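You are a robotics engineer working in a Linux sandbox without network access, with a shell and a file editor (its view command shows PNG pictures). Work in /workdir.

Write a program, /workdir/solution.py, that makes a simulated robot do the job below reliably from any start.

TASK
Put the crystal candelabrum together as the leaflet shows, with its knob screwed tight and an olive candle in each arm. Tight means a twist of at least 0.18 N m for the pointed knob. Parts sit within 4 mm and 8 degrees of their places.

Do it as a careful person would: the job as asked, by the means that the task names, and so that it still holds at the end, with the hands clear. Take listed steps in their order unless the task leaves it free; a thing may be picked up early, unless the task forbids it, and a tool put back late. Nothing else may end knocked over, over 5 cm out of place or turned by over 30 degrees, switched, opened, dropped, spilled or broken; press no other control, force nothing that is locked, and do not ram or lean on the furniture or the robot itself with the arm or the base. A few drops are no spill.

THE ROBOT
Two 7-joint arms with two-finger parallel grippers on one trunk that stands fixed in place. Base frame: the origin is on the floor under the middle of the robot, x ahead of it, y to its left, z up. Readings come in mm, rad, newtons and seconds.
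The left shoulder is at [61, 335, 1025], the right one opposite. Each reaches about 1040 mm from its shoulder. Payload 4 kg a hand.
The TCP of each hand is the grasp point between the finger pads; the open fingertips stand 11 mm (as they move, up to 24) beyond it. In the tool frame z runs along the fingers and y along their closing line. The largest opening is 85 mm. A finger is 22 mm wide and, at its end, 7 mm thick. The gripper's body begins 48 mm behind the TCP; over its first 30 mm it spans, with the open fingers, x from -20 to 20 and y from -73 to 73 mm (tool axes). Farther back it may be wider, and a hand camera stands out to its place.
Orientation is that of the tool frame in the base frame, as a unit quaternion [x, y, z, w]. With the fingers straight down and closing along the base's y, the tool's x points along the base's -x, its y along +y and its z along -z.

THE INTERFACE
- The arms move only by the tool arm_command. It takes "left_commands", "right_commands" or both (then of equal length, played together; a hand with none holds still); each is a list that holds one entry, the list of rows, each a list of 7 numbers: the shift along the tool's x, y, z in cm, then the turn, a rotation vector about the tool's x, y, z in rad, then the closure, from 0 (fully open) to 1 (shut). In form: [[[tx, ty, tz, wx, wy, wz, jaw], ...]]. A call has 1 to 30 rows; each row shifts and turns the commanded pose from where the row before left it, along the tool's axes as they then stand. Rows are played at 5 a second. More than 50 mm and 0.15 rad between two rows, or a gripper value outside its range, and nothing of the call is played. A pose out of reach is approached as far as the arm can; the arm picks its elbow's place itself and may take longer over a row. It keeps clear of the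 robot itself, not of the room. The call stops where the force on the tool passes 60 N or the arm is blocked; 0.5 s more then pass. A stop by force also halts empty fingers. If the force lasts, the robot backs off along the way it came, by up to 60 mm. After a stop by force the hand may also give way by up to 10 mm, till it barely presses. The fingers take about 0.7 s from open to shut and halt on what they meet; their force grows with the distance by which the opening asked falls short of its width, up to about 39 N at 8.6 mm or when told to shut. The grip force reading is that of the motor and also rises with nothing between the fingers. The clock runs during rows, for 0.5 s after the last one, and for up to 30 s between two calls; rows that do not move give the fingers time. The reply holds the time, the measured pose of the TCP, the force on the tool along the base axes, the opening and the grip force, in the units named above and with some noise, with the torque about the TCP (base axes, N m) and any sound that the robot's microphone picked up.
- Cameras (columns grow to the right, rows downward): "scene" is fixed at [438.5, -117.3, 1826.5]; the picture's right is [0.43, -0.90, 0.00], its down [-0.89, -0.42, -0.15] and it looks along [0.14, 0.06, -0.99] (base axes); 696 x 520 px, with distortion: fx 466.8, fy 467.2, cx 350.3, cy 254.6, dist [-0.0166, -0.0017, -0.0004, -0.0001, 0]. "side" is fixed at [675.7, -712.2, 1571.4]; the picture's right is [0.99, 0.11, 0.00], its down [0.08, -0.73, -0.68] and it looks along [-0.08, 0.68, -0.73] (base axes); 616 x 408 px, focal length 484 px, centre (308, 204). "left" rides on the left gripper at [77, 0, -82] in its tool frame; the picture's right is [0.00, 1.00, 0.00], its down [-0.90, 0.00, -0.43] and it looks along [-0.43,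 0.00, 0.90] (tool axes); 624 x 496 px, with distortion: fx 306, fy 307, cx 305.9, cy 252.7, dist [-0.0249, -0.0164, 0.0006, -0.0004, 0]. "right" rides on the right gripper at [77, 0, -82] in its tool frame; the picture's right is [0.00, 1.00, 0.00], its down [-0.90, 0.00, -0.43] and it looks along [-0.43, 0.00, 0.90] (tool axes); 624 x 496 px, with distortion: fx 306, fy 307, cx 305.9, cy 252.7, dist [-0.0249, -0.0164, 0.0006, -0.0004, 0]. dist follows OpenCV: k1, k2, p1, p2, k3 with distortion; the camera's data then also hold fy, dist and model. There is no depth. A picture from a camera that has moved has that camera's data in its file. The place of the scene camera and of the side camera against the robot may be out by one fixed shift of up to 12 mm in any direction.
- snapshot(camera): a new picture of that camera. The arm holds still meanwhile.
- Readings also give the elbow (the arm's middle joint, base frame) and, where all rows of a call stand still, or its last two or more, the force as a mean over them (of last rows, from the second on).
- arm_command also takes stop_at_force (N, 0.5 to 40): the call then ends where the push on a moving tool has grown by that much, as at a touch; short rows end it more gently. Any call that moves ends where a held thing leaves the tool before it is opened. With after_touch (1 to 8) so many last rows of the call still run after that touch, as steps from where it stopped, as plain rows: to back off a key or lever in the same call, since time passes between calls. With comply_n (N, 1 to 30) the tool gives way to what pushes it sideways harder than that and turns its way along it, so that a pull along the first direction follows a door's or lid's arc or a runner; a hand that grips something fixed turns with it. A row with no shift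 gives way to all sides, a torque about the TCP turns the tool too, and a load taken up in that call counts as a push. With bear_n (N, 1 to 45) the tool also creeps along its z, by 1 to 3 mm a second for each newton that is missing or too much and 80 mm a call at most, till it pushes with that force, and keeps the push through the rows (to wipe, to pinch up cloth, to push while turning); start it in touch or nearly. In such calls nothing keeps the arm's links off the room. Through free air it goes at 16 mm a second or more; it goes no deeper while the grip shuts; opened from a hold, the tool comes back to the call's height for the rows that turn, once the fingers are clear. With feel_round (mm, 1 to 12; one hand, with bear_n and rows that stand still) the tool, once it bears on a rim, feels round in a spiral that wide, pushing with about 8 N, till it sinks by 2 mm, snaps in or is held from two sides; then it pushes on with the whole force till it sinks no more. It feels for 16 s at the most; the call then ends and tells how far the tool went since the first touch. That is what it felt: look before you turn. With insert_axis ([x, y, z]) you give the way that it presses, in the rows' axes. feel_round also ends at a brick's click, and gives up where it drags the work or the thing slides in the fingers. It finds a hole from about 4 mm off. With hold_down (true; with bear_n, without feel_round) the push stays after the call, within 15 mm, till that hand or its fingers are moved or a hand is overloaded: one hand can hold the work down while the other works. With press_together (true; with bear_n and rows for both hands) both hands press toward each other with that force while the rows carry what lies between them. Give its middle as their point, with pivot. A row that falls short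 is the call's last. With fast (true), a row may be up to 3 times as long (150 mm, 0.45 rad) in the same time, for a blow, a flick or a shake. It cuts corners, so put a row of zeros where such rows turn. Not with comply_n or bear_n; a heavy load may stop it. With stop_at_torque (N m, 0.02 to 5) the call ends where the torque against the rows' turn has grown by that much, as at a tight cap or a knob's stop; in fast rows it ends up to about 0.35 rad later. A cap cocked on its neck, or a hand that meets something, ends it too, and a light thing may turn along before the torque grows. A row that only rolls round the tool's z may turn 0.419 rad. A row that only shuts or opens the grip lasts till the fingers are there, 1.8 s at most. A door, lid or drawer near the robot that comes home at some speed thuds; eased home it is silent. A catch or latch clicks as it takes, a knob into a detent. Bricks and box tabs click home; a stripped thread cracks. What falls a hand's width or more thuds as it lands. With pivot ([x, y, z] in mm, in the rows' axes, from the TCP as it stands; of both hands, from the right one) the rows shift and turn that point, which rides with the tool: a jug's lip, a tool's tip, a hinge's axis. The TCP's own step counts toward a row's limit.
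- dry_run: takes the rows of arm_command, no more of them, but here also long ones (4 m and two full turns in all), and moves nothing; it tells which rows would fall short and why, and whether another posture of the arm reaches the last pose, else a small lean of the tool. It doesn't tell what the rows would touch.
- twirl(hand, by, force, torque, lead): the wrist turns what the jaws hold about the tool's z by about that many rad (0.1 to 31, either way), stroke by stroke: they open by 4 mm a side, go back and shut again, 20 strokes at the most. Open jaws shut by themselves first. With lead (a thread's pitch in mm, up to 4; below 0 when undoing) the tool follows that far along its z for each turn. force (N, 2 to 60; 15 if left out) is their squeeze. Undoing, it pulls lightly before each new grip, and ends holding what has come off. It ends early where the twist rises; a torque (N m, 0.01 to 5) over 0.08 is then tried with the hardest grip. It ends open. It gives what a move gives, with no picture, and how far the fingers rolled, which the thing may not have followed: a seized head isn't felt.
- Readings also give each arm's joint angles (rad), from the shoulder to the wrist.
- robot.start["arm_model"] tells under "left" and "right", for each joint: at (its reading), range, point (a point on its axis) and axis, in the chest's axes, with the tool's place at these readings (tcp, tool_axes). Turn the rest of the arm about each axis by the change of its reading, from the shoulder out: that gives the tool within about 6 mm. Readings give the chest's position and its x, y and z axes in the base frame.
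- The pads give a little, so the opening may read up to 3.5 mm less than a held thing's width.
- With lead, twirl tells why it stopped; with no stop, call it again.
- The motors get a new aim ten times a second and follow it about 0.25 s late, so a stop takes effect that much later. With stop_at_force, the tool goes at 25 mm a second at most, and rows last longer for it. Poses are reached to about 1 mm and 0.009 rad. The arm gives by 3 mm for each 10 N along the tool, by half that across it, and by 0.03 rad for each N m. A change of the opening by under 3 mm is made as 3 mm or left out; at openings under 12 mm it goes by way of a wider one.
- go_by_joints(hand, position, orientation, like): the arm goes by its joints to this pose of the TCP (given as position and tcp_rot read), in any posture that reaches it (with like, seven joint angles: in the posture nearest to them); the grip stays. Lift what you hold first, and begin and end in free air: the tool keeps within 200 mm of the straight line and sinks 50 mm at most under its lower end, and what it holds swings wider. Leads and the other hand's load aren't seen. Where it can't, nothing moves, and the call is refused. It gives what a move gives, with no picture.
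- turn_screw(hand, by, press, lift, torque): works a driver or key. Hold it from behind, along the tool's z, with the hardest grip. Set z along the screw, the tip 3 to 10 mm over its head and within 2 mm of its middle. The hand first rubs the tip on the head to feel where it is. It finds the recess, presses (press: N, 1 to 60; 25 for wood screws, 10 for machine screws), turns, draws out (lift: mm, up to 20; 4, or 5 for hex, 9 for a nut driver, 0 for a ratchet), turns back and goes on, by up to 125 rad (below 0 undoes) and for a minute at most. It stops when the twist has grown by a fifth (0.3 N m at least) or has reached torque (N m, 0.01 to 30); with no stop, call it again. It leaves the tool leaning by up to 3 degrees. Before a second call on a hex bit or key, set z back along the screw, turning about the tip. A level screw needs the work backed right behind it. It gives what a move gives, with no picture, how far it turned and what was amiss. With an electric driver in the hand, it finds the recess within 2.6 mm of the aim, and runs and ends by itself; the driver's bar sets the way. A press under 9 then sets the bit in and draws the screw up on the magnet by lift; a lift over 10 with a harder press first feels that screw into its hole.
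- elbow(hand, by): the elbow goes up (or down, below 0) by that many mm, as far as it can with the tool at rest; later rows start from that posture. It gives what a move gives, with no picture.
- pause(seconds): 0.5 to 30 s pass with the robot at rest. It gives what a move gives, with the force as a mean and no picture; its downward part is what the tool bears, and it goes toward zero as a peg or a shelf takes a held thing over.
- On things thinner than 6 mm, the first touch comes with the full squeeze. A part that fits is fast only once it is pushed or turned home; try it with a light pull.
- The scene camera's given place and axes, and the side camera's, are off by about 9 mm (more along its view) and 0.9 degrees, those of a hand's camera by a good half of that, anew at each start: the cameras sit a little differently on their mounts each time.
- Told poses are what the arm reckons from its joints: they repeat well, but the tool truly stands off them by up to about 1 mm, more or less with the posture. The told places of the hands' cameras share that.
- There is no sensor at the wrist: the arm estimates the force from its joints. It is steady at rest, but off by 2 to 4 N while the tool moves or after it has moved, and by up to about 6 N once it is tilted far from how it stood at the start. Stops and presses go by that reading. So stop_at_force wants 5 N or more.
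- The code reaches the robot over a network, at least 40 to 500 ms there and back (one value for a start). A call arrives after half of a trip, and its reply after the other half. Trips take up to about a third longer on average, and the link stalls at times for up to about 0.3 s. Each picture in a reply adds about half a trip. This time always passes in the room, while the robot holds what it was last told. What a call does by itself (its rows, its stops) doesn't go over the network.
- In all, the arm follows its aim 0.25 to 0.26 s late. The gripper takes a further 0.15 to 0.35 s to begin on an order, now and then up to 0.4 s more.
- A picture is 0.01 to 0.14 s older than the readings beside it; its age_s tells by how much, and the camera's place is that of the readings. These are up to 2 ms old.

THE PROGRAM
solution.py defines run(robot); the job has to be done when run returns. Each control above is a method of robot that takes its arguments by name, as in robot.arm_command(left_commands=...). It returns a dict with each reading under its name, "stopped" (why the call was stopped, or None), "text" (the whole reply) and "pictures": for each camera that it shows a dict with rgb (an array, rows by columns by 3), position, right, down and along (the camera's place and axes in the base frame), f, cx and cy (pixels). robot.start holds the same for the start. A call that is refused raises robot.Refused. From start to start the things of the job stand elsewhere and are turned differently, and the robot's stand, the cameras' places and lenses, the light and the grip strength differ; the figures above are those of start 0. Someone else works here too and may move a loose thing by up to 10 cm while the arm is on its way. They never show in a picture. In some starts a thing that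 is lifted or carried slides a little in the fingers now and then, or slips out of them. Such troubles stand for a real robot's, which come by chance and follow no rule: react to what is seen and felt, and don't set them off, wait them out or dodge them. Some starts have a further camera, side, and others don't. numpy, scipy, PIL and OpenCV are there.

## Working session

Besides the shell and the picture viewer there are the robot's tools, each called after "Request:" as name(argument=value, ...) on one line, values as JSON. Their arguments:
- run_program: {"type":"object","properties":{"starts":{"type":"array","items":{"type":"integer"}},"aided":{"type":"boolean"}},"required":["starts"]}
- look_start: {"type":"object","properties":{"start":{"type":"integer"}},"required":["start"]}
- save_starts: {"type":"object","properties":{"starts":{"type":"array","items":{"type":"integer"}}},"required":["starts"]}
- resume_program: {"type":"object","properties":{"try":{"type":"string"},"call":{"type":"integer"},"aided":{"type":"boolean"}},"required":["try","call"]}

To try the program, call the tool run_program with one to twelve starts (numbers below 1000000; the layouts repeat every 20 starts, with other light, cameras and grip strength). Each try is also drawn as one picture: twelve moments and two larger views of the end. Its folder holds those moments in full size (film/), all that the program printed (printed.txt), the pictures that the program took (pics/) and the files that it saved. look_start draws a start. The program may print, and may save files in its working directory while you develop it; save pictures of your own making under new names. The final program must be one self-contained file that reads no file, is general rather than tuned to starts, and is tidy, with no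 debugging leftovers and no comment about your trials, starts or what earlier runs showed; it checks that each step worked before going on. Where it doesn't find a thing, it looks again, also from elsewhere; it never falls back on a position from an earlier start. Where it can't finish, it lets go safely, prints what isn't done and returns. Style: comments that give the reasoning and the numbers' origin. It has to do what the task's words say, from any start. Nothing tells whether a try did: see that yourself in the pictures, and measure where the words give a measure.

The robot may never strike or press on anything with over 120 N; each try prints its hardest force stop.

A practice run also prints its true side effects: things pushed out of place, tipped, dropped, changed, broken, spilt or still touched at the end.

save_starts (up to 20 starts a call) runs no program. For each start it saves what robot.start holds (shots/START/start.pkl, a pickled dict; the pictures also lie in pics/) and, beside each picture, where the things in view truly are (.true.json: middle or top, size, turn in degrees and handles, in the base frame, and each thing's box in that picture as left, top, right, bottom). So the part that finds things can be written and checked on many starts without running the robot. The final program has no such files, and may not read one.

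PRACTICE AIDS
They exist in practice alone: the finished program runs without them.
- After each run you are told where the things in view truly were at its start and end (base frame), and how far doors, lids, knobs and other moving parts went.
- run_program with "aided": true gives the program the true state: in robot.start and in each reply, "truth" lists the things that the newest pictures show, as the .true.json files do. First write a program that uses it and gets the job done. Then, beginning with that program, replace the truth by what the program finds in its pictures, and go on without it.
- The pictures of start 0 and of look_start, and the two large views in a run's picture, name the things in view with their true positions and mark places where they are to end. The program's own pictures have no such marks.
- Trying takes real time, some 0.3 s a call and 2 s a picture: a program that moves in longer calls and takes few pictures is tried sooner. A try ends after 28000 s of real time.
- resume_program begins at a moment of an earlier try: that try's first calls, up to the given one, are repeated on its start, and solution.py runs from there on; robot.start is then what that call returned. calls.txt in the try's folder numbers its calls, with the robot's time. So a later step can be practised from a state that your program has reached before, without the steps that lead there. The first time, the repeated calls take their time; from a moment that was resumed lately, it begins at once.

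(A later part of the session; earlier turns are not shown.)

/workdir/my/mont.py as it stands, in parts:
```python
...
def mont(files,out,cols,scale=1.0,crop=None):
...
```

View /workdir/my/a.png

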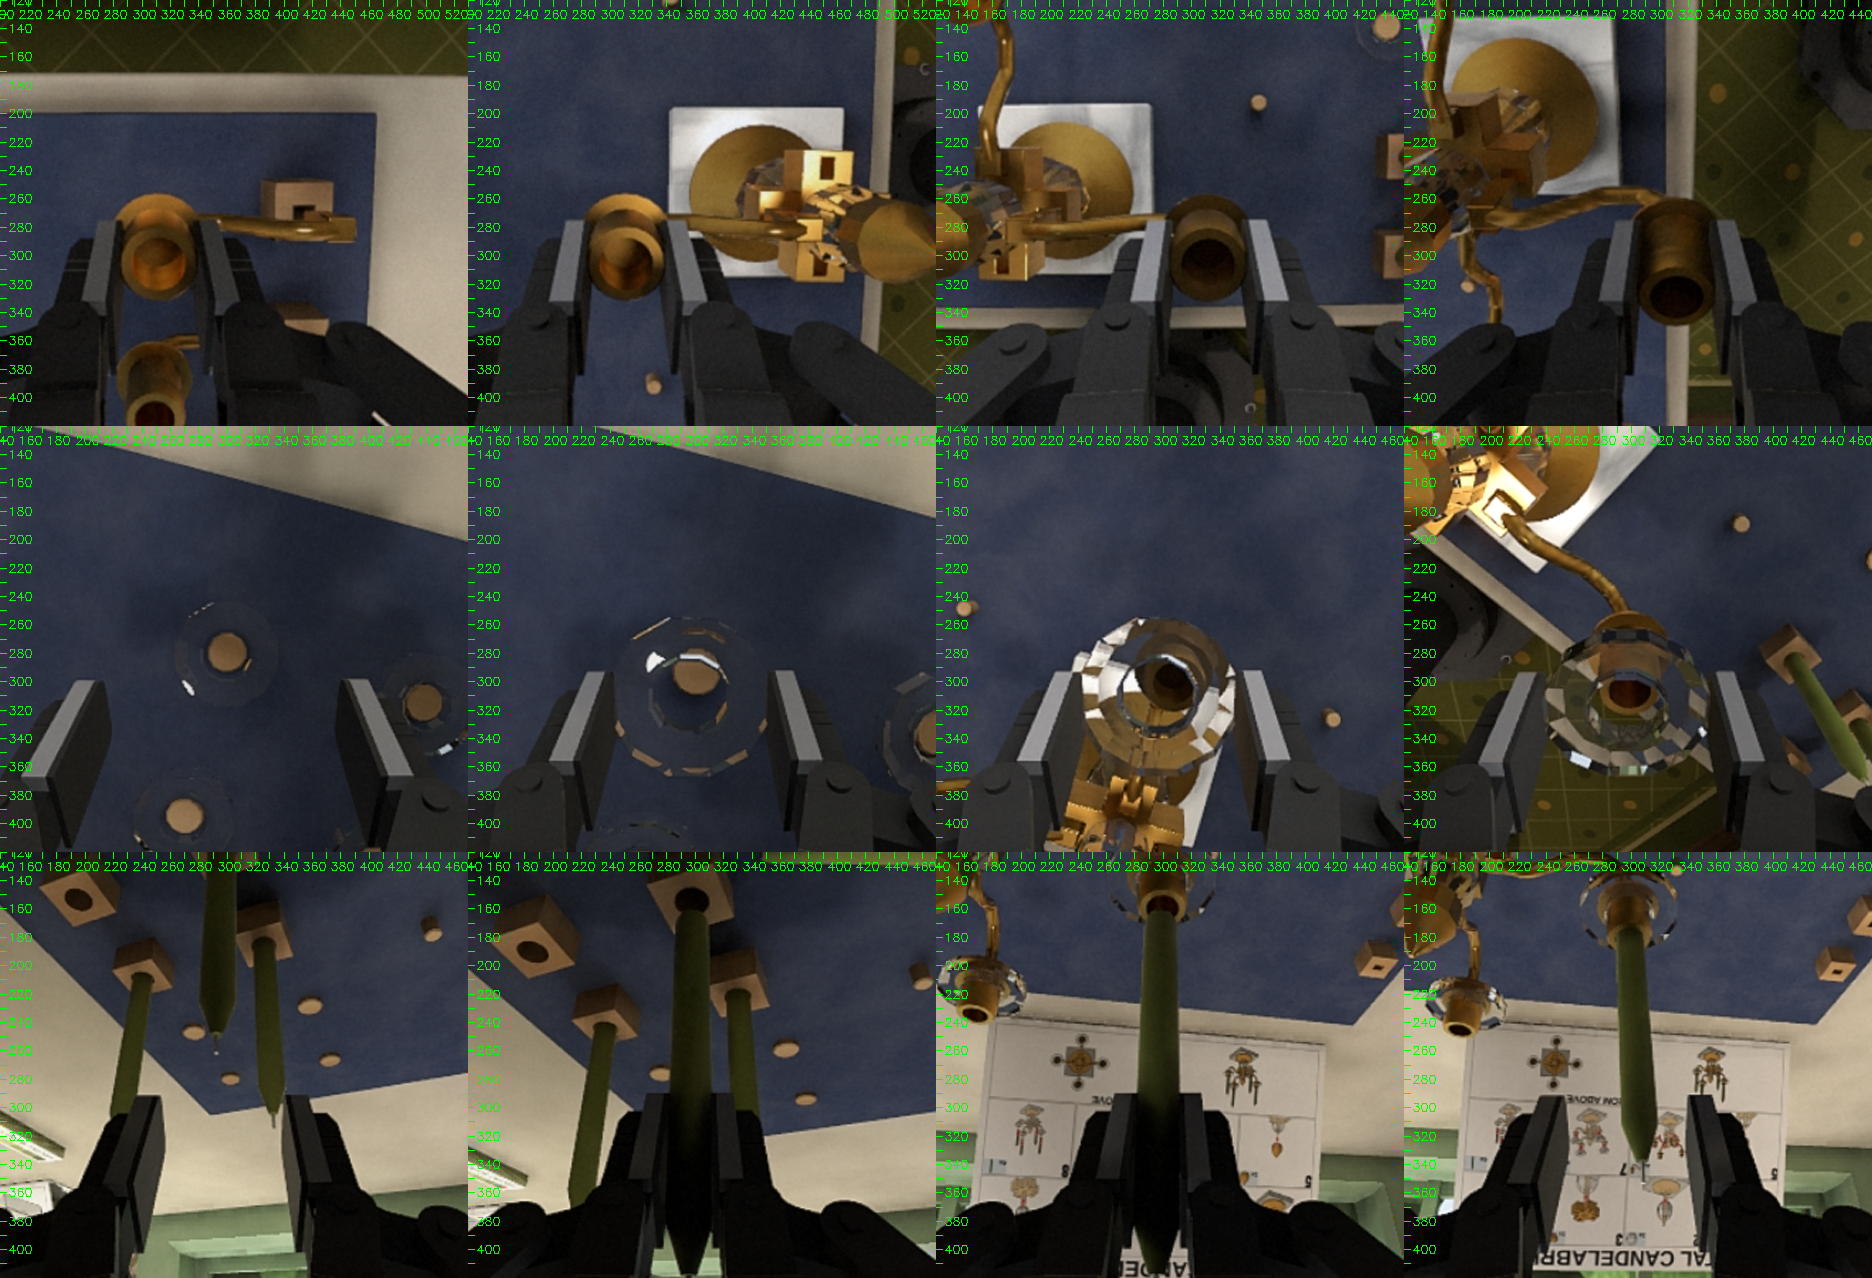

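```bash
cd /workdir && ls -la && ls my runs shots
```

```text
total 44
drwxr-xr-x  7 agent agent 4096 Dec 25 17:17 .
drwxr-xr-x 22 root  root  4096 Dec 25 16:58 ..
drwxr-xr-x  2 agent agent 4096 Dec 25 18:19 my
drwxr-xr-x  2 agent agent 4096 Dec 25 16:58 pics
drwxr-xr-x 12 agent agent 4096 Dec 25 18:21 runs
drwxr-xr-x 22 agent agent 4096 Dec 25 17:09 shots
-rw-r--r--  1 agent agent 6705 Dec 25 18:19 solution.py
drwxr-xr-x  3 agent agent 4096 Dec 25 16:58 start0
my:
a.png
aided.py
b.png
ba.py
base0.py
base1.py
ef.py
geo.py
m1.py
m_left.npy
m_right.npy
mont.py
rect.py
tab.py
x1.npy
zoom.py

runs:
002_start1
003_start0
004_start0
005_start0
006_start0
007_start0
008_start0
009_start0
010_start0
011_start1

shots:
0
1
10
11
12
13
14
15
16
17
18
19
2
3
4
5
6
7
8
9
```

```bash
cd /workdir && cat my/base1.py && cat my/aided.py
```

```text
import numpy as np, cv2, pickle
from scipy.spatial.transform import Rotation as Rot
np.set_printoptions(suppress=True,precision=1,linewidth=200)
DOWN = np.array([[-1.,0,0],[0,1,0],[0,0,-1]])
def Rz(a): return Rot.from_euler('z',a,degrees=True).as_matrix()
def Ry(a): return Rot.from_euler('y',a,degrees=True).as_matrix()
def Rx(a): return Rot.from_euler('x',a,degrees=True).as_matrix()
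def O(yaw,tilt=0): return Rz(yaw)@Ry(tilt)@DOWN
UP=np.array([0,0,1.]); A=lambda *a:np.array(a,float)
class Hand:
    def __init__(s,robot,name,jaw=None):
        s.r=robot; s.n=name; s.read(robot.start); s.jaw=1-s.gap/85.3 if jaw is None else jaw; s.jaw=max(s.jaw,0); s.sync()
        y=s.R[:,1]; a=np.degrees(np.arctan2(-y[0],y[1])); s.yaw=(a+30)%360-30 if name=='left' else (a-30)%360-330
    def read(s,rep):
        s.rep=rep; s.F=np.array(rep[s.n+'_force']); s.gap=rep[s.n+'_finger_gap']
        s.p=np.array(rep[s.n+'_position'],float); s.R=Rot.from_quat(rep[s.n+'_tcp_rot']).as_matrix()
    def sync(s): s.cp=s.p; s.Rc=s.R
    def rows(s,p0,R0,p,R,step=40.,turn=0.14):
        p=np.array(p,float); w=Rot.from_matrix(R0.T@R).as_rotvec()
        n=max(1,int(np.ceil(max(np.linalg.norm(p-p0)/step,np.linalg.norm(w)/turn))))
        return [[float(v) for v in [*((R0@Rot.from_rotvec(w*i/n).as_matrix()).T@(p-p0)/n/10),*(w/n),s.jaw]] for i in range(n)]
    def still(s,n=1): return [[0.]*6+[s.jaw]]*n
    def send(s,rows,**kw):
        for i in range(0,len(rows),30):
            rep=s.r.arm_command(**{s.n+'_commands':[rows[i:i+30]]},**kw); s.read(rep)
            if rep['stopped']: print('   stopped',rep['stopped'][:110]); break
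        extra=[l for l in rep['text'].split('\n') if not l.startswith(('left','right','time','chest','stopped'))]
        if extra: print('   ',extra)
        return rep
    def go(s,p,yaw=None,tilt=None,step=40.,fine=False,**kw):
        p=np.array(p,float); rows=[]; p0,R0=s.cp,s.Rc
        if yaw is None: R=s.Rc; rows=s.rows(p0,R0,p,R,step)
        else:
            R=O(yaw,tilt or 0); n=int(abs(yaw-s.yaw)//100)+1
            for i in range(1,n+1):
                pi,Ri=s.cp+(p-s.cp)*i/n,O(s.yaw+(yaw-s.yaw)*i/n,tilt or 0); rows+=s.rows(p0,R0,pi,Ri,step); p0,R0=pi,Ri
            s.yaw=yaw
        s.Rc=R; s.cp=p
        s.send(rows+(s.still(2) if not kw else []),**kw)
        if s.rep['stopped'] or np.linalg.norm(s.p-p)>8: s.cp=s.p
        elif not kw and np.linalg.norm(s.p-p)>1.0: s.sync()
        for k in range(4 if fine else 0):
            if np.linalg.norm(s.p-p)<0.35: break
            s.send(s.rows(s.p,s.R,p,R)+s.still(2))
        if kw or np.linalg.norm(s.p-p)>2.5: print(s.n[0],'go',p,'err',s.p-p,np.degrees(Rot.from_matrix(s.R@R.T).as_rotvec()),'F',s.F,'gap',s.gap,'t',s.rep['time'])
    def grip(s,gap):
        s.jaw=float(np.clip(1-gap/85.3,0,1)); s.send(s.still(1)); s.send(s.still(2)); print('grip',s.gap,s.rep[s.n+'_gripper_force'],'F',s.F) if gap==0 else 0
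    def snap(s,name=None,cam=None):
        rep=s.r.snapshot(camera=cam or s.n)
        if name: print('   truth',[(t['centre'],t['yaw'],t['tilt']) for t in rep.get('truth',[]) if name in t['name']])
        return rep['pictures'][cam or s.n]
    def feel(s,n=8,r=3,**kw):
        p=s.p; s.send(s.still(2),bear_n=n,feel_round=r,insert_axis=[float(v) for v in s.R.T@-UP],**kw); s.cp=s.p; print('feel',s.p-p,s.p,'F',s.F,s.rep['time'])
def truth(H,name,near,tag,exp=None):
    rep=H.r.snapshot(camera=H.n); T=[t for t in rep.get('truth',[]) if name in t['name']]
    if not T: print('  ',tag,name,'not seen'); return None
    t=min(T,key=lambda t:np.linalg.norm(np.array(t['centre'])-near)); d=np.array(t['centre'])-near
    print('  ',tag,name,'off',d,t['yaw'],t['tilt'],'gap',H.gap,'!!!!' if np.linalg.norm(d)>3.5 else '')
    return d
def job(H,name,c,g,yaw,tilt,gap,to,phi,above,hi,R0=None):
    print('==',name,H.rep['time'])
    g=np.array(g); H.go([*H.cp[:2],max(H.cp[2],hi-30)]); H.go([*g[:2],hi-30],yaw,tilt); H.grip(gap); H.go(g+[0,0,70])
    d=truth(H,name,c,'pre')
    if d is not None and np.linalg.norm(d)>3.5: g=g+d; c=c+d; H.go(g+[0,0,70]); truth(H,name,c,'pre2')
    o=g-c
    if R0 is not None:
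        H.send(H.rows(H.cp,H.Rc,H.cp,R0@H.Rc)); H.Rc=R0@H.Rc; o=R0.T@o
    H.go(g,fine=True); H.grip(0); H.go(g+[0,0,30],step=6); truth(H,name,H.p-o,'lift')
    H.go([*g[:2],hi],yaw,tilt); o=Rz(phi)@o; t=to+o
    H.go([*t[:2],hi],yaw+phi,tilt); H.go(t+[0,0,above+6],fine=True)
    d=truth(H,name,H.p-o,'over')
    if H.gap<3: return False
    if d is not None and np.linalg.norm(d)>2.2: t=t-d; H.go(t+[0,0,above+6],fine=True)
    H.go(t+[0,0,-4 if 'knob' not in name else -1],step=3,stop_at_force=6)
    if H.p[2]>t[2]+2.5: H.feel()
    if 'knob' in name:
        for i in range(5):
            r=H.r.twirl(hand=H.n,by=31,force=20,torque=0.27,lead=1.0); H.read(r); print('twirl',r['text'].split('rolled')[-1].split('\n'),H.p,r['time'])
            if r['stopped']: break
        y=H.R[:,1]; H.yaw=(np.degrees(np.arctan2(-y[0],y[1]))-30)%360-330; H.sync(); H.jaw=1-H.gap/85.3
    else: H.grip(gap)
    H.go(H.p-(45 if tilt>22 or tilt<-22 else 30)*H.R[:,2]); truth(H,name,to,'done')
    return True
def run(robot):
    L=Hand(robot,'left'); R=Hand(robot,'right')
    R.go([400,-400,1050])
    B=A(604.7,-9.7,745)
    c=A(670,125,771); job(L,'large',c,c-10*O(157.5,30)[:,2],157.5,30,66,B+[0,0,62],0,123,975)
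    c=A(575,125,756); job(L,'hub',c,c-12*O(180,25)[:,2]+[0,0,2],180,25,76,B+[0,0,99],0,71,975)
    L.go([450,350,1000],90,0)
    c=A(660,-135,763); job(R,'small',c,c-12*O(-157.5,20)[:,2],-157.5,20,52,B+[0,0,128],0,49,975)
    c=A(575,-135,763); job(R,'knob',c,c+[0,0,8.5],-165,0,46,B+[0,0,170],0,7,975)
    R.go(R.p+[0,0,40]); R.go([420,-350,1050],-90,0)
    for x,phi,yaw,tilt in ((565,90,0,20),(751,0,180,20),(689,-180,180,0),(627,-90,180,0)):
        c=A(x,266,781); g=c+Rx(2.7)@(A(0,-28,35.5)+[0,0,-24+(1 if not tilt else 4)]-24*O(yaw,tilt)[:,2])
        job(L,'arm',c,g,yaw,tilt,42,B+Rz(phi)@A(0,-59.5,126),phi,20,1015,Rx(2.7))
    L.go(L.p+[0,0,40]); L.go([420,380,1050],90,0)
    for c,cup,yaw,tilt,phi in ((A(792,-220,750),A(87.5,0,0),-165,20,0),(A(792,-315,750),A(0,87.5,0),-165,20,30),(A(710,-220,750),A(0,-87.5,0),-135,0,0),(A(710,-315,750),A(-87.5,0,0),-135,0,0)):
        g=c+[0,0,-5+1.5+11*np.sin(np.radians(tilt))]-22*O(yaw,tilt)[:,2]
        job(R,'ring',c,g,yaw,tilt,66,B+cup+[0,0,139],phi,26,985)
    for c,cup,yaw,tilt,phi in ((A(560,-310,807.5),A(87.5,0,0),-20,-30,90),(A(560,-230,807.5),A(0,87.5,0),-20,-30,30),(A(625,-310,807.5),A(0,-87.5,0),-20,-30,60),(A(625,-230,807.5),A(-87.5,0,0),-20,-30,30)):
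        g=c+[0,0,30]-12*O(yaw,tilt)[:,2]
        job(R,'olive',c,g,yaw,tilt,36,B+cup+[0,0,139+62.5],phi,22,1120)
    R.go(R.p+[0,0,60]); R.go([420,-350,1100])
```

```bash
cd /workdir && cat my/geo.py && cat my/ef.py && cat my/m1.py && cat my/rect.py my/zoom.py my/mont.py
```

```text
import json, numpy as np, cv2
def load(path):
    c=json.load(open(path.replace('.png','.json')))
    c={k:(np.array(v,float) if isinstance(v,list) else v) for k,v in c.items()}
    c['rgb']=cv2.imread(path)[:,:,::-1].copy()
    return c
def KD(c):
    return np.array([[c['f'],0,c['cx']],[0,c.get('fy',c['f']),c['cy']],[0,0,1.]]), np.array(c.get('dist',[0,0,0,0,0]),float)
def Rm(c): return np.array([c['right'],c['down'],c['along']])
def ray(c,uv):
    K,D=KD(c); p=cv2.undistortPoints(np.array(uv,float).reshape(-1,1,2),K,D).reshape(-1,2)
    d=np.c_[p,np.ones(len(p))]@Rm(c); return d/np.linalg.norm(d,axis=1,keepdims=True)
def onz(c,uv,z):
    d=ray(c,uv); return c['position']+d*((z-c['position'][2])/d[:,2])[:,None]
def proj(c,P):
    K,D=KD(c); q=(np.array(P,float).reshape(-1,3)-c['position'])@Rm(c).T
    return cv2.projectPoints(q,np.zeros(3),np.zeros(3),K,D)[0].reshape(-1,2)
def tri(obs):
    A=np.zeros((3,3));b=np.zeros(3)
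    for c,uv in obs:
        d=ray(c,uv)[0];M=np.eye(3)-np.outer(d,d);A+=M;b+=M@c['position']
    return np.linalg.solve(A,b)
import sys; sys.path.insert(0,'/workdir/my')
from geo import load
import numpy as np, cv2
from scipy.spatial import ConvexHull
from scipy.spatial.transform import Rotation as Rot
from scipy.optimize import least_squares
from scipy.ndimage import map_coordinates
np.set_printoptions(suppress=True,precision=2,linewidth=160)
def ring(r,z,n=24,ph=0.,c=(0,0)):
    a=(np.arange(n)+ph)*2*np.pi/n; return np.c_[c[0]+r*np.cos(a),c[1]+r*np.sin(a),np.full(n,float(z))]
def rect(x0,x1,y0,y1,z): return np.array([[x0,y0,z],[x1,y0,z],[x1,y1,z],[x0,y1,z]],float)
class V:
    def __init__(s,c,hand):
        s.c=c; s.hand=hand; s.R0=np.array([c['right'],c['down'],c['along']]); s.p0=np.array(c['position'])
        u,_,vt=np.linalg.svd(s.R0); s.R0=u@vt
        s.im=cv2.GaussianBlur(c['rgb'].astype(np.float32),(0,0),0.7)
        s.set(np.zeros(6))
    def set(s,m):
        s.R=Rot.from_rotvec(np.radians(m[:3])).as_matrix()@s.R0; s.p=s.p0+s.R0.T@m[3:6]
    def proj(s,P):
        q=(np.asarray(P,float).reshape(-1,3)-s.p)@s.R.T; x=q[:,0]/q[:,2]; y=q[:,1]/q[:,2]
        k1,k2,p1,p2,_=s.c.get('dist',[0]*5); r=np.minimum(x*x+y*y,2.5); g=1+k1*r+k2*r*r
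        return np.c_[s.c['cx']+s.c['f']*(x*g+2*p1*x*y+p2*(r+2*x*x)), s.c['cy']+s.c.get('fy',s.c['f'])*(y*g+p1*(r+2*y*y)+2*p2*x*y)]
    def ray(s,uv):
        K=np.array([[s.c['f'],0,s.c['cx']],[0,s.c.get('fy',s.c['f']),s.c['cy']],[0,0,1.]])
        n=cv2.undistortPointsIter(np.array(uv,float).reshape(-1,1,2),K,np.array(s.c.get('dist',[0]*5),float),None,None,(3,30,1e-6)).reshape(-1,2)
        d=np.c_[n,np.ones(len(n))]@s.R; return d/np.linalg.norm(d,axis=1,keepdims=True)
    def on(s,uv,val,ax=2):
        d=s.ray(uv); return s.p+d*((val-s.p[ax])/d[:,ax])[:,None]
    def search(s,uv,n,rng):
        t=np.arange(-rng-1,rng+1.01,0.5)
        X=(uv[:,:1]+n[:,:1]*t).astype(np.float32); Y=(uv[:,1:]+n[:,1:]*t).astype(np.float32)
        pr=np.stack([map_coordinates(s.im[:,:,k],[Y,X],order=3,mode='nearest',prefilter=False) for k in range(3)],-1)
        g=np.linalg.norm(pr[:,2:]-pr[:,:-2],axis=2); t=t[1:-1]
        pk=(g[:,1:-1]>=g[:,:-2])&(g[:,1:-1]>g[:,2:])
        sc=np.where(pk,np.sqrt(g[:,1:-1])*np.exp(-0.5*(t[1:-1]/rng)**2),0)
        i=sc.argmax(1)+1; a=np.arange(len(i)); l,c,r=g[a,i-1],g[a,i],g[a,i+1]
        off=t[i]+0.25*(l-r)/np.minimum(l-2*c+r,-1e-6)
        return off,np.where(sc.max(1)>0,c,0)
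def loop(P,n):
    P=np.asarray(P); Q=np.roll(P,-1,0); t=(np.arange(n)+0.5)/n; t=0.08+0.84*t
    return (P[:,None]+(Q-P)[:,None]*t[None,:,None]).reshape(-1,3), np.repeat(Q-P,n,0)/np.repeat(np.linalg.norm(Q-P,axis=1),n)[:,None]
def free(uv):
    return (uv[:,0]>8)&(uv[:,0]<616)&(uv[:,1]>8)&((uv[:,1]<285)|((abs(uv[:,0]-305)<85)&(uv[:,1]<420)))
def fit(views,model,x0,sig,ranges=(8,5,3,2,2),verbose=True):
    """model(x,view)->(P,T); x[:12]= mounts left,right"""
    x=np.array(x0,float); x0=x.copy(); sig=np.array(sig,float); fr=sig>0
    def setv(x):
        for v in views: v.set(x[:6] if v.hand=='left' else x[6:12])
    for rng in ranges:
        setv(x); obs=[]
        for v in views:
            P,T=model(x,v); uv=v.proj(P); d=v.proj(P+0.1*T)-uv; d/=np.linalg.norm(d,axis=1,keepdims=True); n=np.c_[d[:,1],-d[:,0]]
            off,g=v.search(uv,n,rng); ok=free(uv)&(g>5)&((P-v.p)@v.R[2]>20)
            obs.append((ok,(uv+n*off[:,None])[ok],n[ok]))
        def res(y,prior=True):
            xx=x.copy(); xx[fr]=y; setv(xx)
            r=[((v.proj(model(xx,v)[0][ok])-q)*n).sum(1) for v,(ok,q,n) in zip(views,obs)]
            return np.concatenate(r+[0.3*(y-x0[fr])/sig[fr]]) if prior else r
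        x[fr]=least_squares(res,x[fr],loss='cauchy',f_scale=max(0.3,rng/5),max_nfev=15,diff_step=None).x
    r=res(x[fr],False)
    if verbose: print('n',[len(a) for a in r],'med',np.array([np.median(abs(a)) if len(a) else 0 for a in r]))
    return x
def draw(v,P,s=3,pad=25,box=None):
    uv=v.proj(P)
    x0,y0,x1,y1=box if box else (*np.maximum(uv.min(0)-pad,0),*np.minimum(uv.max(0)+pad,[624,496]))
    o=cv2.warpAffine(v.c['rgb'][:,:,::-1],np.array([[s,0,-x0*s],[0,s,-y0*s]],float),(max(10,int((x1-x0)*s)),max(10,int((y1-y0)*s))),flags=cv2.INTER_CUBIC)
    for p in (uv-[x0,y0])*s:
        if np.all(abs(p)<5000): cv2.circle(o,(int(round(p[0]*8)),int(round(p[1]*8))),7,(0,255,0),-1,cv2.LINE_AA,3)
    return o
from ef import *
import glob
from zoom import tile
views=[V(load(f),h) for h in ('left','right') for f in sorted(glob.glob(f'runs/005_start0/pics/*_{h}.png'))[-10:]]
views+=[V(load(f'runs/004_start0/pics/{n:03d}_left.png'),'left') for n in (18,20,24,30,32)]+[V(load(f'runs/004_start0/pics/{n:03d}_right.png'),'right') for n in (39,45,49)]
cross=np.array([[11,-29],[11,-11],[29,-11],[29,11],[11,11],[11,29],[-11,29],[-11,11],[-29,11],[-29,-11],[-11,-11],[-11,-29]],float)
def model(x,v):
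    bx,by,bz,bw,hx,hy,hz,mx0,mx1,my0,my1,mz=x[12:]
    L=[loop(rect(bx-bw,bx+bw,by-bw,by+bw,bz),14),loop(np.c_[cross+[hx,hy],np.full(12,hz)],3),loop(rect(mx0,mx1,my0,my1,mz),40)]
    return np.vstack([a for a,b in L]),np.vstack([b for a,b in L])
x0=[0.7,0.2,0.6,2.8,-2.7,0.4, 0,0,0,0,0,0, 600,0,761,54,575,125,767,520,868,-362,352,745]
v=views[-2]; print(v.on([(188,118)],745),v.on([(231,412)],745)); v=views[-3]; print(v.on([(377,162),(479,162),(369,256)],759))
x=fit(views,model,x0,[1,1,1,5,5,5]*2+[10]*12,ranges=(14,10,8,5,3,2,2)); print(x[:6],x[6:12],x[12:]); np.save('my/x1.npy',x)
cv2.imwrite('my/a.png',tile([draw(v,model(x,v)[0],1,box=(0,0,624,496)) for v in views[1::5]],3))
from ef import *
from zoom import tile
def rectify(v,o,eu,ev,u0,u1,v0,v1,s,gain=1.3,step=5):
    U,W=np.meshgrid(u0+np.arange(int((u1-u0)*s))/s, v1-np.arange(int((v1-v0)*s))/s)
    P=np.array(o,float)+U[...,None]*np.array(eu,float)+W[...,None]*np.array(ev,float)
    uv=v.proj(P).reshape(*U.shape,2).astype(np.float32)
    im=cv2.remap(np.ascontiguousarray(v.c['rgb'][:,:,::-1]),uv[...,0],uv[...,1],cv2.INTER_CUBIC)
    im=(255*(im/255.)**(1/gain)).astype(np.uint8); g=im.copy()
    for u in range(int(np.ceil(u0/step)*step),int(u1)+1,step):
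        cv2.line(g,(int((u-u0)*s),0),(int((u-u0)*s),9999),(0,255,0))
    for w in range(int(np.ceil(v0/step)*step),int(v1)+1,step):
        cv2.line(g,(0,int((v1-w)*s)),(9999,int((v1-w)*s)),(0,255,0))
    im=cv2.addWeighted(im,.8,g,.2,0)
    for u in range(int(np.ceil(u0/10)*10),int(u1)+1,10): cv2.putText(im,str(u),(int((u-u0)*s)-8,12),0,0.4,(0,255,255))
    for w in range(int(np.ceil(v0/10)*10),int(v1)+1,10): cv2.putText(im,str(w),(0,int((v1-w)*s)+4),0,0.4,(0,255,255))
    return im
def getv(f,h):
    x=np.load('/workdir/my/x1.npy'); v=V(load(f),h); v.set(x[:6] if h=='left' else x[6:12]); return v
def hcat(ims):
    h=max(i.shape[0] for i in ims); return np.hstack([np.pad(i,((0,h-i.shape[0]),(0,4),(0,0))) for i in ims])
def vcat(ims):
    w=max(i.shape[1] for i in ims); return np.vstack([np.pad(i,((0,4),(0,w-i.shape[1]),(0,0))) for i in ims])
if __name__=='__main__':
    P='runs/004_start0/pics/'
    L=lambda n:getv(P+f'{n:03d}_left.png','left'); R=lambda n:getv(P+f'{n:03d}_right.png','right')
    Y,Z,X=[0,1,0],[0,0,1],[1,0,0]
    a=hcat([rectify(L(26),[564.3,0,745],Y,Z,215,328,-5,80,7),rectify(L(32),[604.5,-9.4,745],Y,Z,-15,15,135,195,10),rectify(L(34),[604.5,-9.4,745],Y,Z,-50,50,0,60,7)])
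    b=hcat([rectify(R(42),[574.5,-135,745],Y,Z,-22,22,-8,45,10),rectify(L(32),[669.5,125,745],Y,Z,-35,35,-10,62,7),rectify(R(49),[791.5,-220,755],Y,X,-32,32,-32,32,8),rectify(R(39),[559.5,-230,745],Y,Z,-18,18,-10,140,4)])
    cv2.imwrite('my/a.png',vcat([a,b]))
import cv2,numpy as np,sys
def zoom(f,x0,y0,x1,y1,s,gain=1.0):
    im=cv2.imread(f) if isinstance(f,str) else f
    M=np.array([[s,0,-x0*s],[0,s,-y0*s]],float)
    o=cv2.warpAffine(im,M,(int((x1-x0)*s),int((y1-y0)*s)),flags=cv2.INTER_CUBIC)
    o=np.clip(255*(o/255.)**(1/gain),0,255).astype(np.uint8)
    for x in range(int(np.ceil(x0/10)*10),x1,10):
        cv2.line(o,(int((x-x0)*s),0),(int((x-x0)*s),6),(0,255,0)); 
        if x%20==0: cv2.putText(o,str(x),(int((x-x0)*s)-10,18),0,0.4,(0,255,0))
    for y in range(int(np.ceil(y0/10)*10),y1,10):
        cv2.line(o,(0,int((y-y0)*s)),(6,int((y-y0)*s)),(0,255,0)); 
        if y%20==0: cv2.putText(o,str(y),(8,int((y-y0)*s)+4),0,0.4,(0,255,0))
    return o
def tile(ims,cols):
    h=max(i.shape[0] for i in ims); w=max(i.shape[1] for i in ims)
    rows=(len(ims)+cols-1)//cols
    M=np.zeros((rows*h,cols*w,3),np.uint8)
    for k,i in enumerate(ims): M[k//cols*h:k//cols*h+i.shape[0],k%cols*w:k%cols*w+i.shape[1]]=i
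    return M
import sys, cv2, numpy as np
def mont(files,out,cols,scale=1.0,crop=None):
    ims=[]
    for f in files:
        im=cv2.imread(f)
        if im is None: continue
        if crop: im=im[crop[1]:crop[3],crop[0]:crop[2]]
        im=cv2.resize(im,None,fx=scale,fy=scale,interpolation=cv2.INTER_AREA if scale<1 else cv2.INTER_CUBIC)
        cv2.putText(im,f[-28:],(3,14),0,0.45,(0,255,255),1)
        ims.append(im)
    h=max(i.shape[0] for i in ims); w=max(i.shape[1] for i in ims)
    rows=(len(ims)+cols-1)//cols
    M=np.zeros((rows*h,cols*w,3),np.uint8)
    for k,i in enumerate(ims):
        M[k//cols*h:k//cols*h+i.shape[0],k%cols*w:k%cols*w+i.shape[1]]=i
    cv2.imwrite(out,M)
if __name__=='__main__':
    mont(sys.argv[4:],sys.argv[1],int(sys.argv[2]),float(sys.argv[3]))
```

View /workdir/start0/pics/000_scene.png

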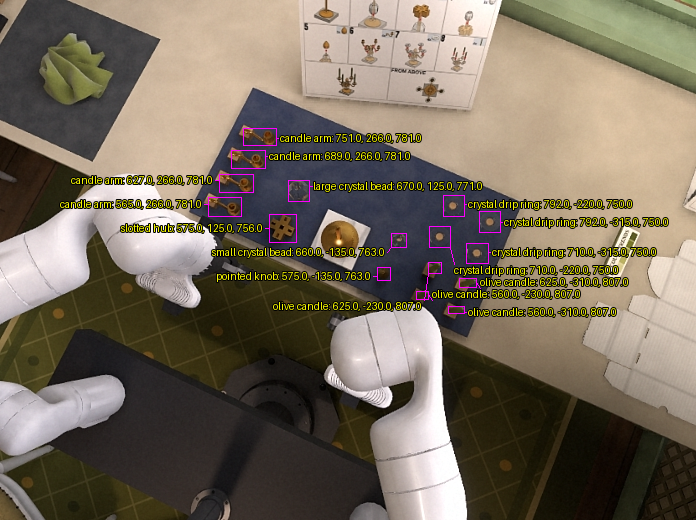

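```bash
cd /workdir && ls shots/3 shots/3/pics && python3 -c "
import sys; sys.path.insert(0,'my')
from mont import mont
mont([f'shots/{i}/pics/000_scene.png' for i in range(12)],'my/a.png',4,0.68)
" && cat shots/3/pics/000_scene.true.json | head -c 3500
```

```text
shots/3:
pics
start.pkl

shots/3/pics:
000_left.json
000_left.png
000_left.true.json
000_right.json
000_right.png
000_right.true.json
000_scene.json
000_scene.png
000_scene.true.json
000_side.json
000_side.png
000_side.true.json
{"time_s": 0.0, "things": [{"name": "large crystal bead", "centre": [670.0, 125.0, 771.0], "size": [48.0, 48.0, 52.0], "yaw": -90.0, "tilt": 0, "foot_top_z": [745.0, 797.0], "box": [229, 278, 257, 306]}, {"name": "small crystal bead", "centre": [660.0, -135.0, 763.0], "size": [33.0, 33.0, 36.0], "yaw": -90.0, "tilt": 0, "foot_top_z": [745.0, 781.0], "box": [363, 217, 381, 236]}, {"name": "slotted hub", "centre": [575.0, 125.0, 756.0], "size": [58.0, 58.0, 22.0], "yaw": -90.0, "tilt": 0, "foot_top_z": [745.0, 767.0], "box": [251, 321, 288, 357]}, {"name": "candle arm", "centre": [751.0, 266.0, 781.0], "size": [86.0, 30.0, 71.0], "yaw": -90.0, "tilt": 3, "foot_top_z": [744.0, 818.0], "box": [127, 273, 171, 307]}, {"name": "candle arm", "centre": [689.0, 266.0, 781.0], "size": [86.0, 30.0, 71.0], "yaw": -90.0, "tilt": 3, "foot_top_z": [744.0, 818.0], "box": [142, 304, 187, 338]}, {"name": "candle arm", "centre": [627.0, 266.0, 781.0], "size": [86.0, 30.0, 71.0], "yaw": -90.0, "tilt": 3, "foot_top_z": [744.0, 818.0], "box": [158, 335, 203, 368]}, {"name": "candle arm", "centre": [565.0, 266.0, 781.0], "size": [86.0, 30.0, 71.0], "yaw": -90.0, "tilt": 3, "foot_top_z": [744.0, 818.0], "box": [187, 368, 220, 391]}, {"name": "crystal drip ring", "centre": [710.0, -220.0, 750.0], "size": [48.0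, 48.0, 10.0], "yaw": -90.0, "tilt": 0, "foot_top_z": [745.0, 755.0], "box": [384, 173, 409, 198]}, {"name": "crystal drip ring", "centre": [710.0, -315.0, 750.0], "size": [48.0, 48.0, 10.0], "yaw": -90.0, "tilt": 0, "foot_top_z": [745.0, 755.0], "box": [426, 150, 452, 175]}, {"name": "crystal drip ring", "centre": [792.0, -220.0, 750.0], "size": [48.0, 48.0, 10.0], "yaw": -90.0, "tilt": 0, "foot_top_z": [745.0, 755.0], "box": [362, 139, 387, 164]}, {"name": "crystal drip ring", "centre": [792.0, -315.0, 750.0], "size": [48.0, 48.0, 10.0], "yaw": -90.0, "tilt": 0, "foot_top_z": [745.0, 755.0], "box": [403, 117, 428, 141]}, {"name": "olive candle", "centre": [560.0, -230.0, 807.0], "size": [13.0, 13.0, 125.0], "yaw": -90.0, "tilt": 0, "foot_top_z": [745.0, 870.0], "box": [441, 228, 458, 250]}, {"name": "olive candle", "centre": [560.0, -310.0, 807.0], "size": [13.0, 13.0, 125.0], "yaw": -90.0, "tilt": 0, "foot_top_z": [745.0, 870.0], "box": [477, 205, 498, 230]}, {"name": "olive candle", "centre": [625.0, -230.0, 807.0], "size": [13.0, 13.0, 125.0], "yaw": -90.0, "tilt": 0, "foot_top_z": [745.0, 870.0], "box": [422, 196, 438, 221]}, {"name": "olive candle", "centre": [625.0, -310.0, 807.0], "size": [13.0, 13.0, 125.0], "yaw": -90.0, "tilt": 0, "foot_top_z": [745.0, 870.0], "box": [458, 173, 477, 201]}, {"name": "pointed knob", "centre": [575.0, -135.0, 763.0], "size": [27.0, 27.0, 36.0], "yaw": -90.0, "tilt": 0, "foot_top_z": [745.0, 781.0], "box": [389, 259, 404, 275]}]}
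```

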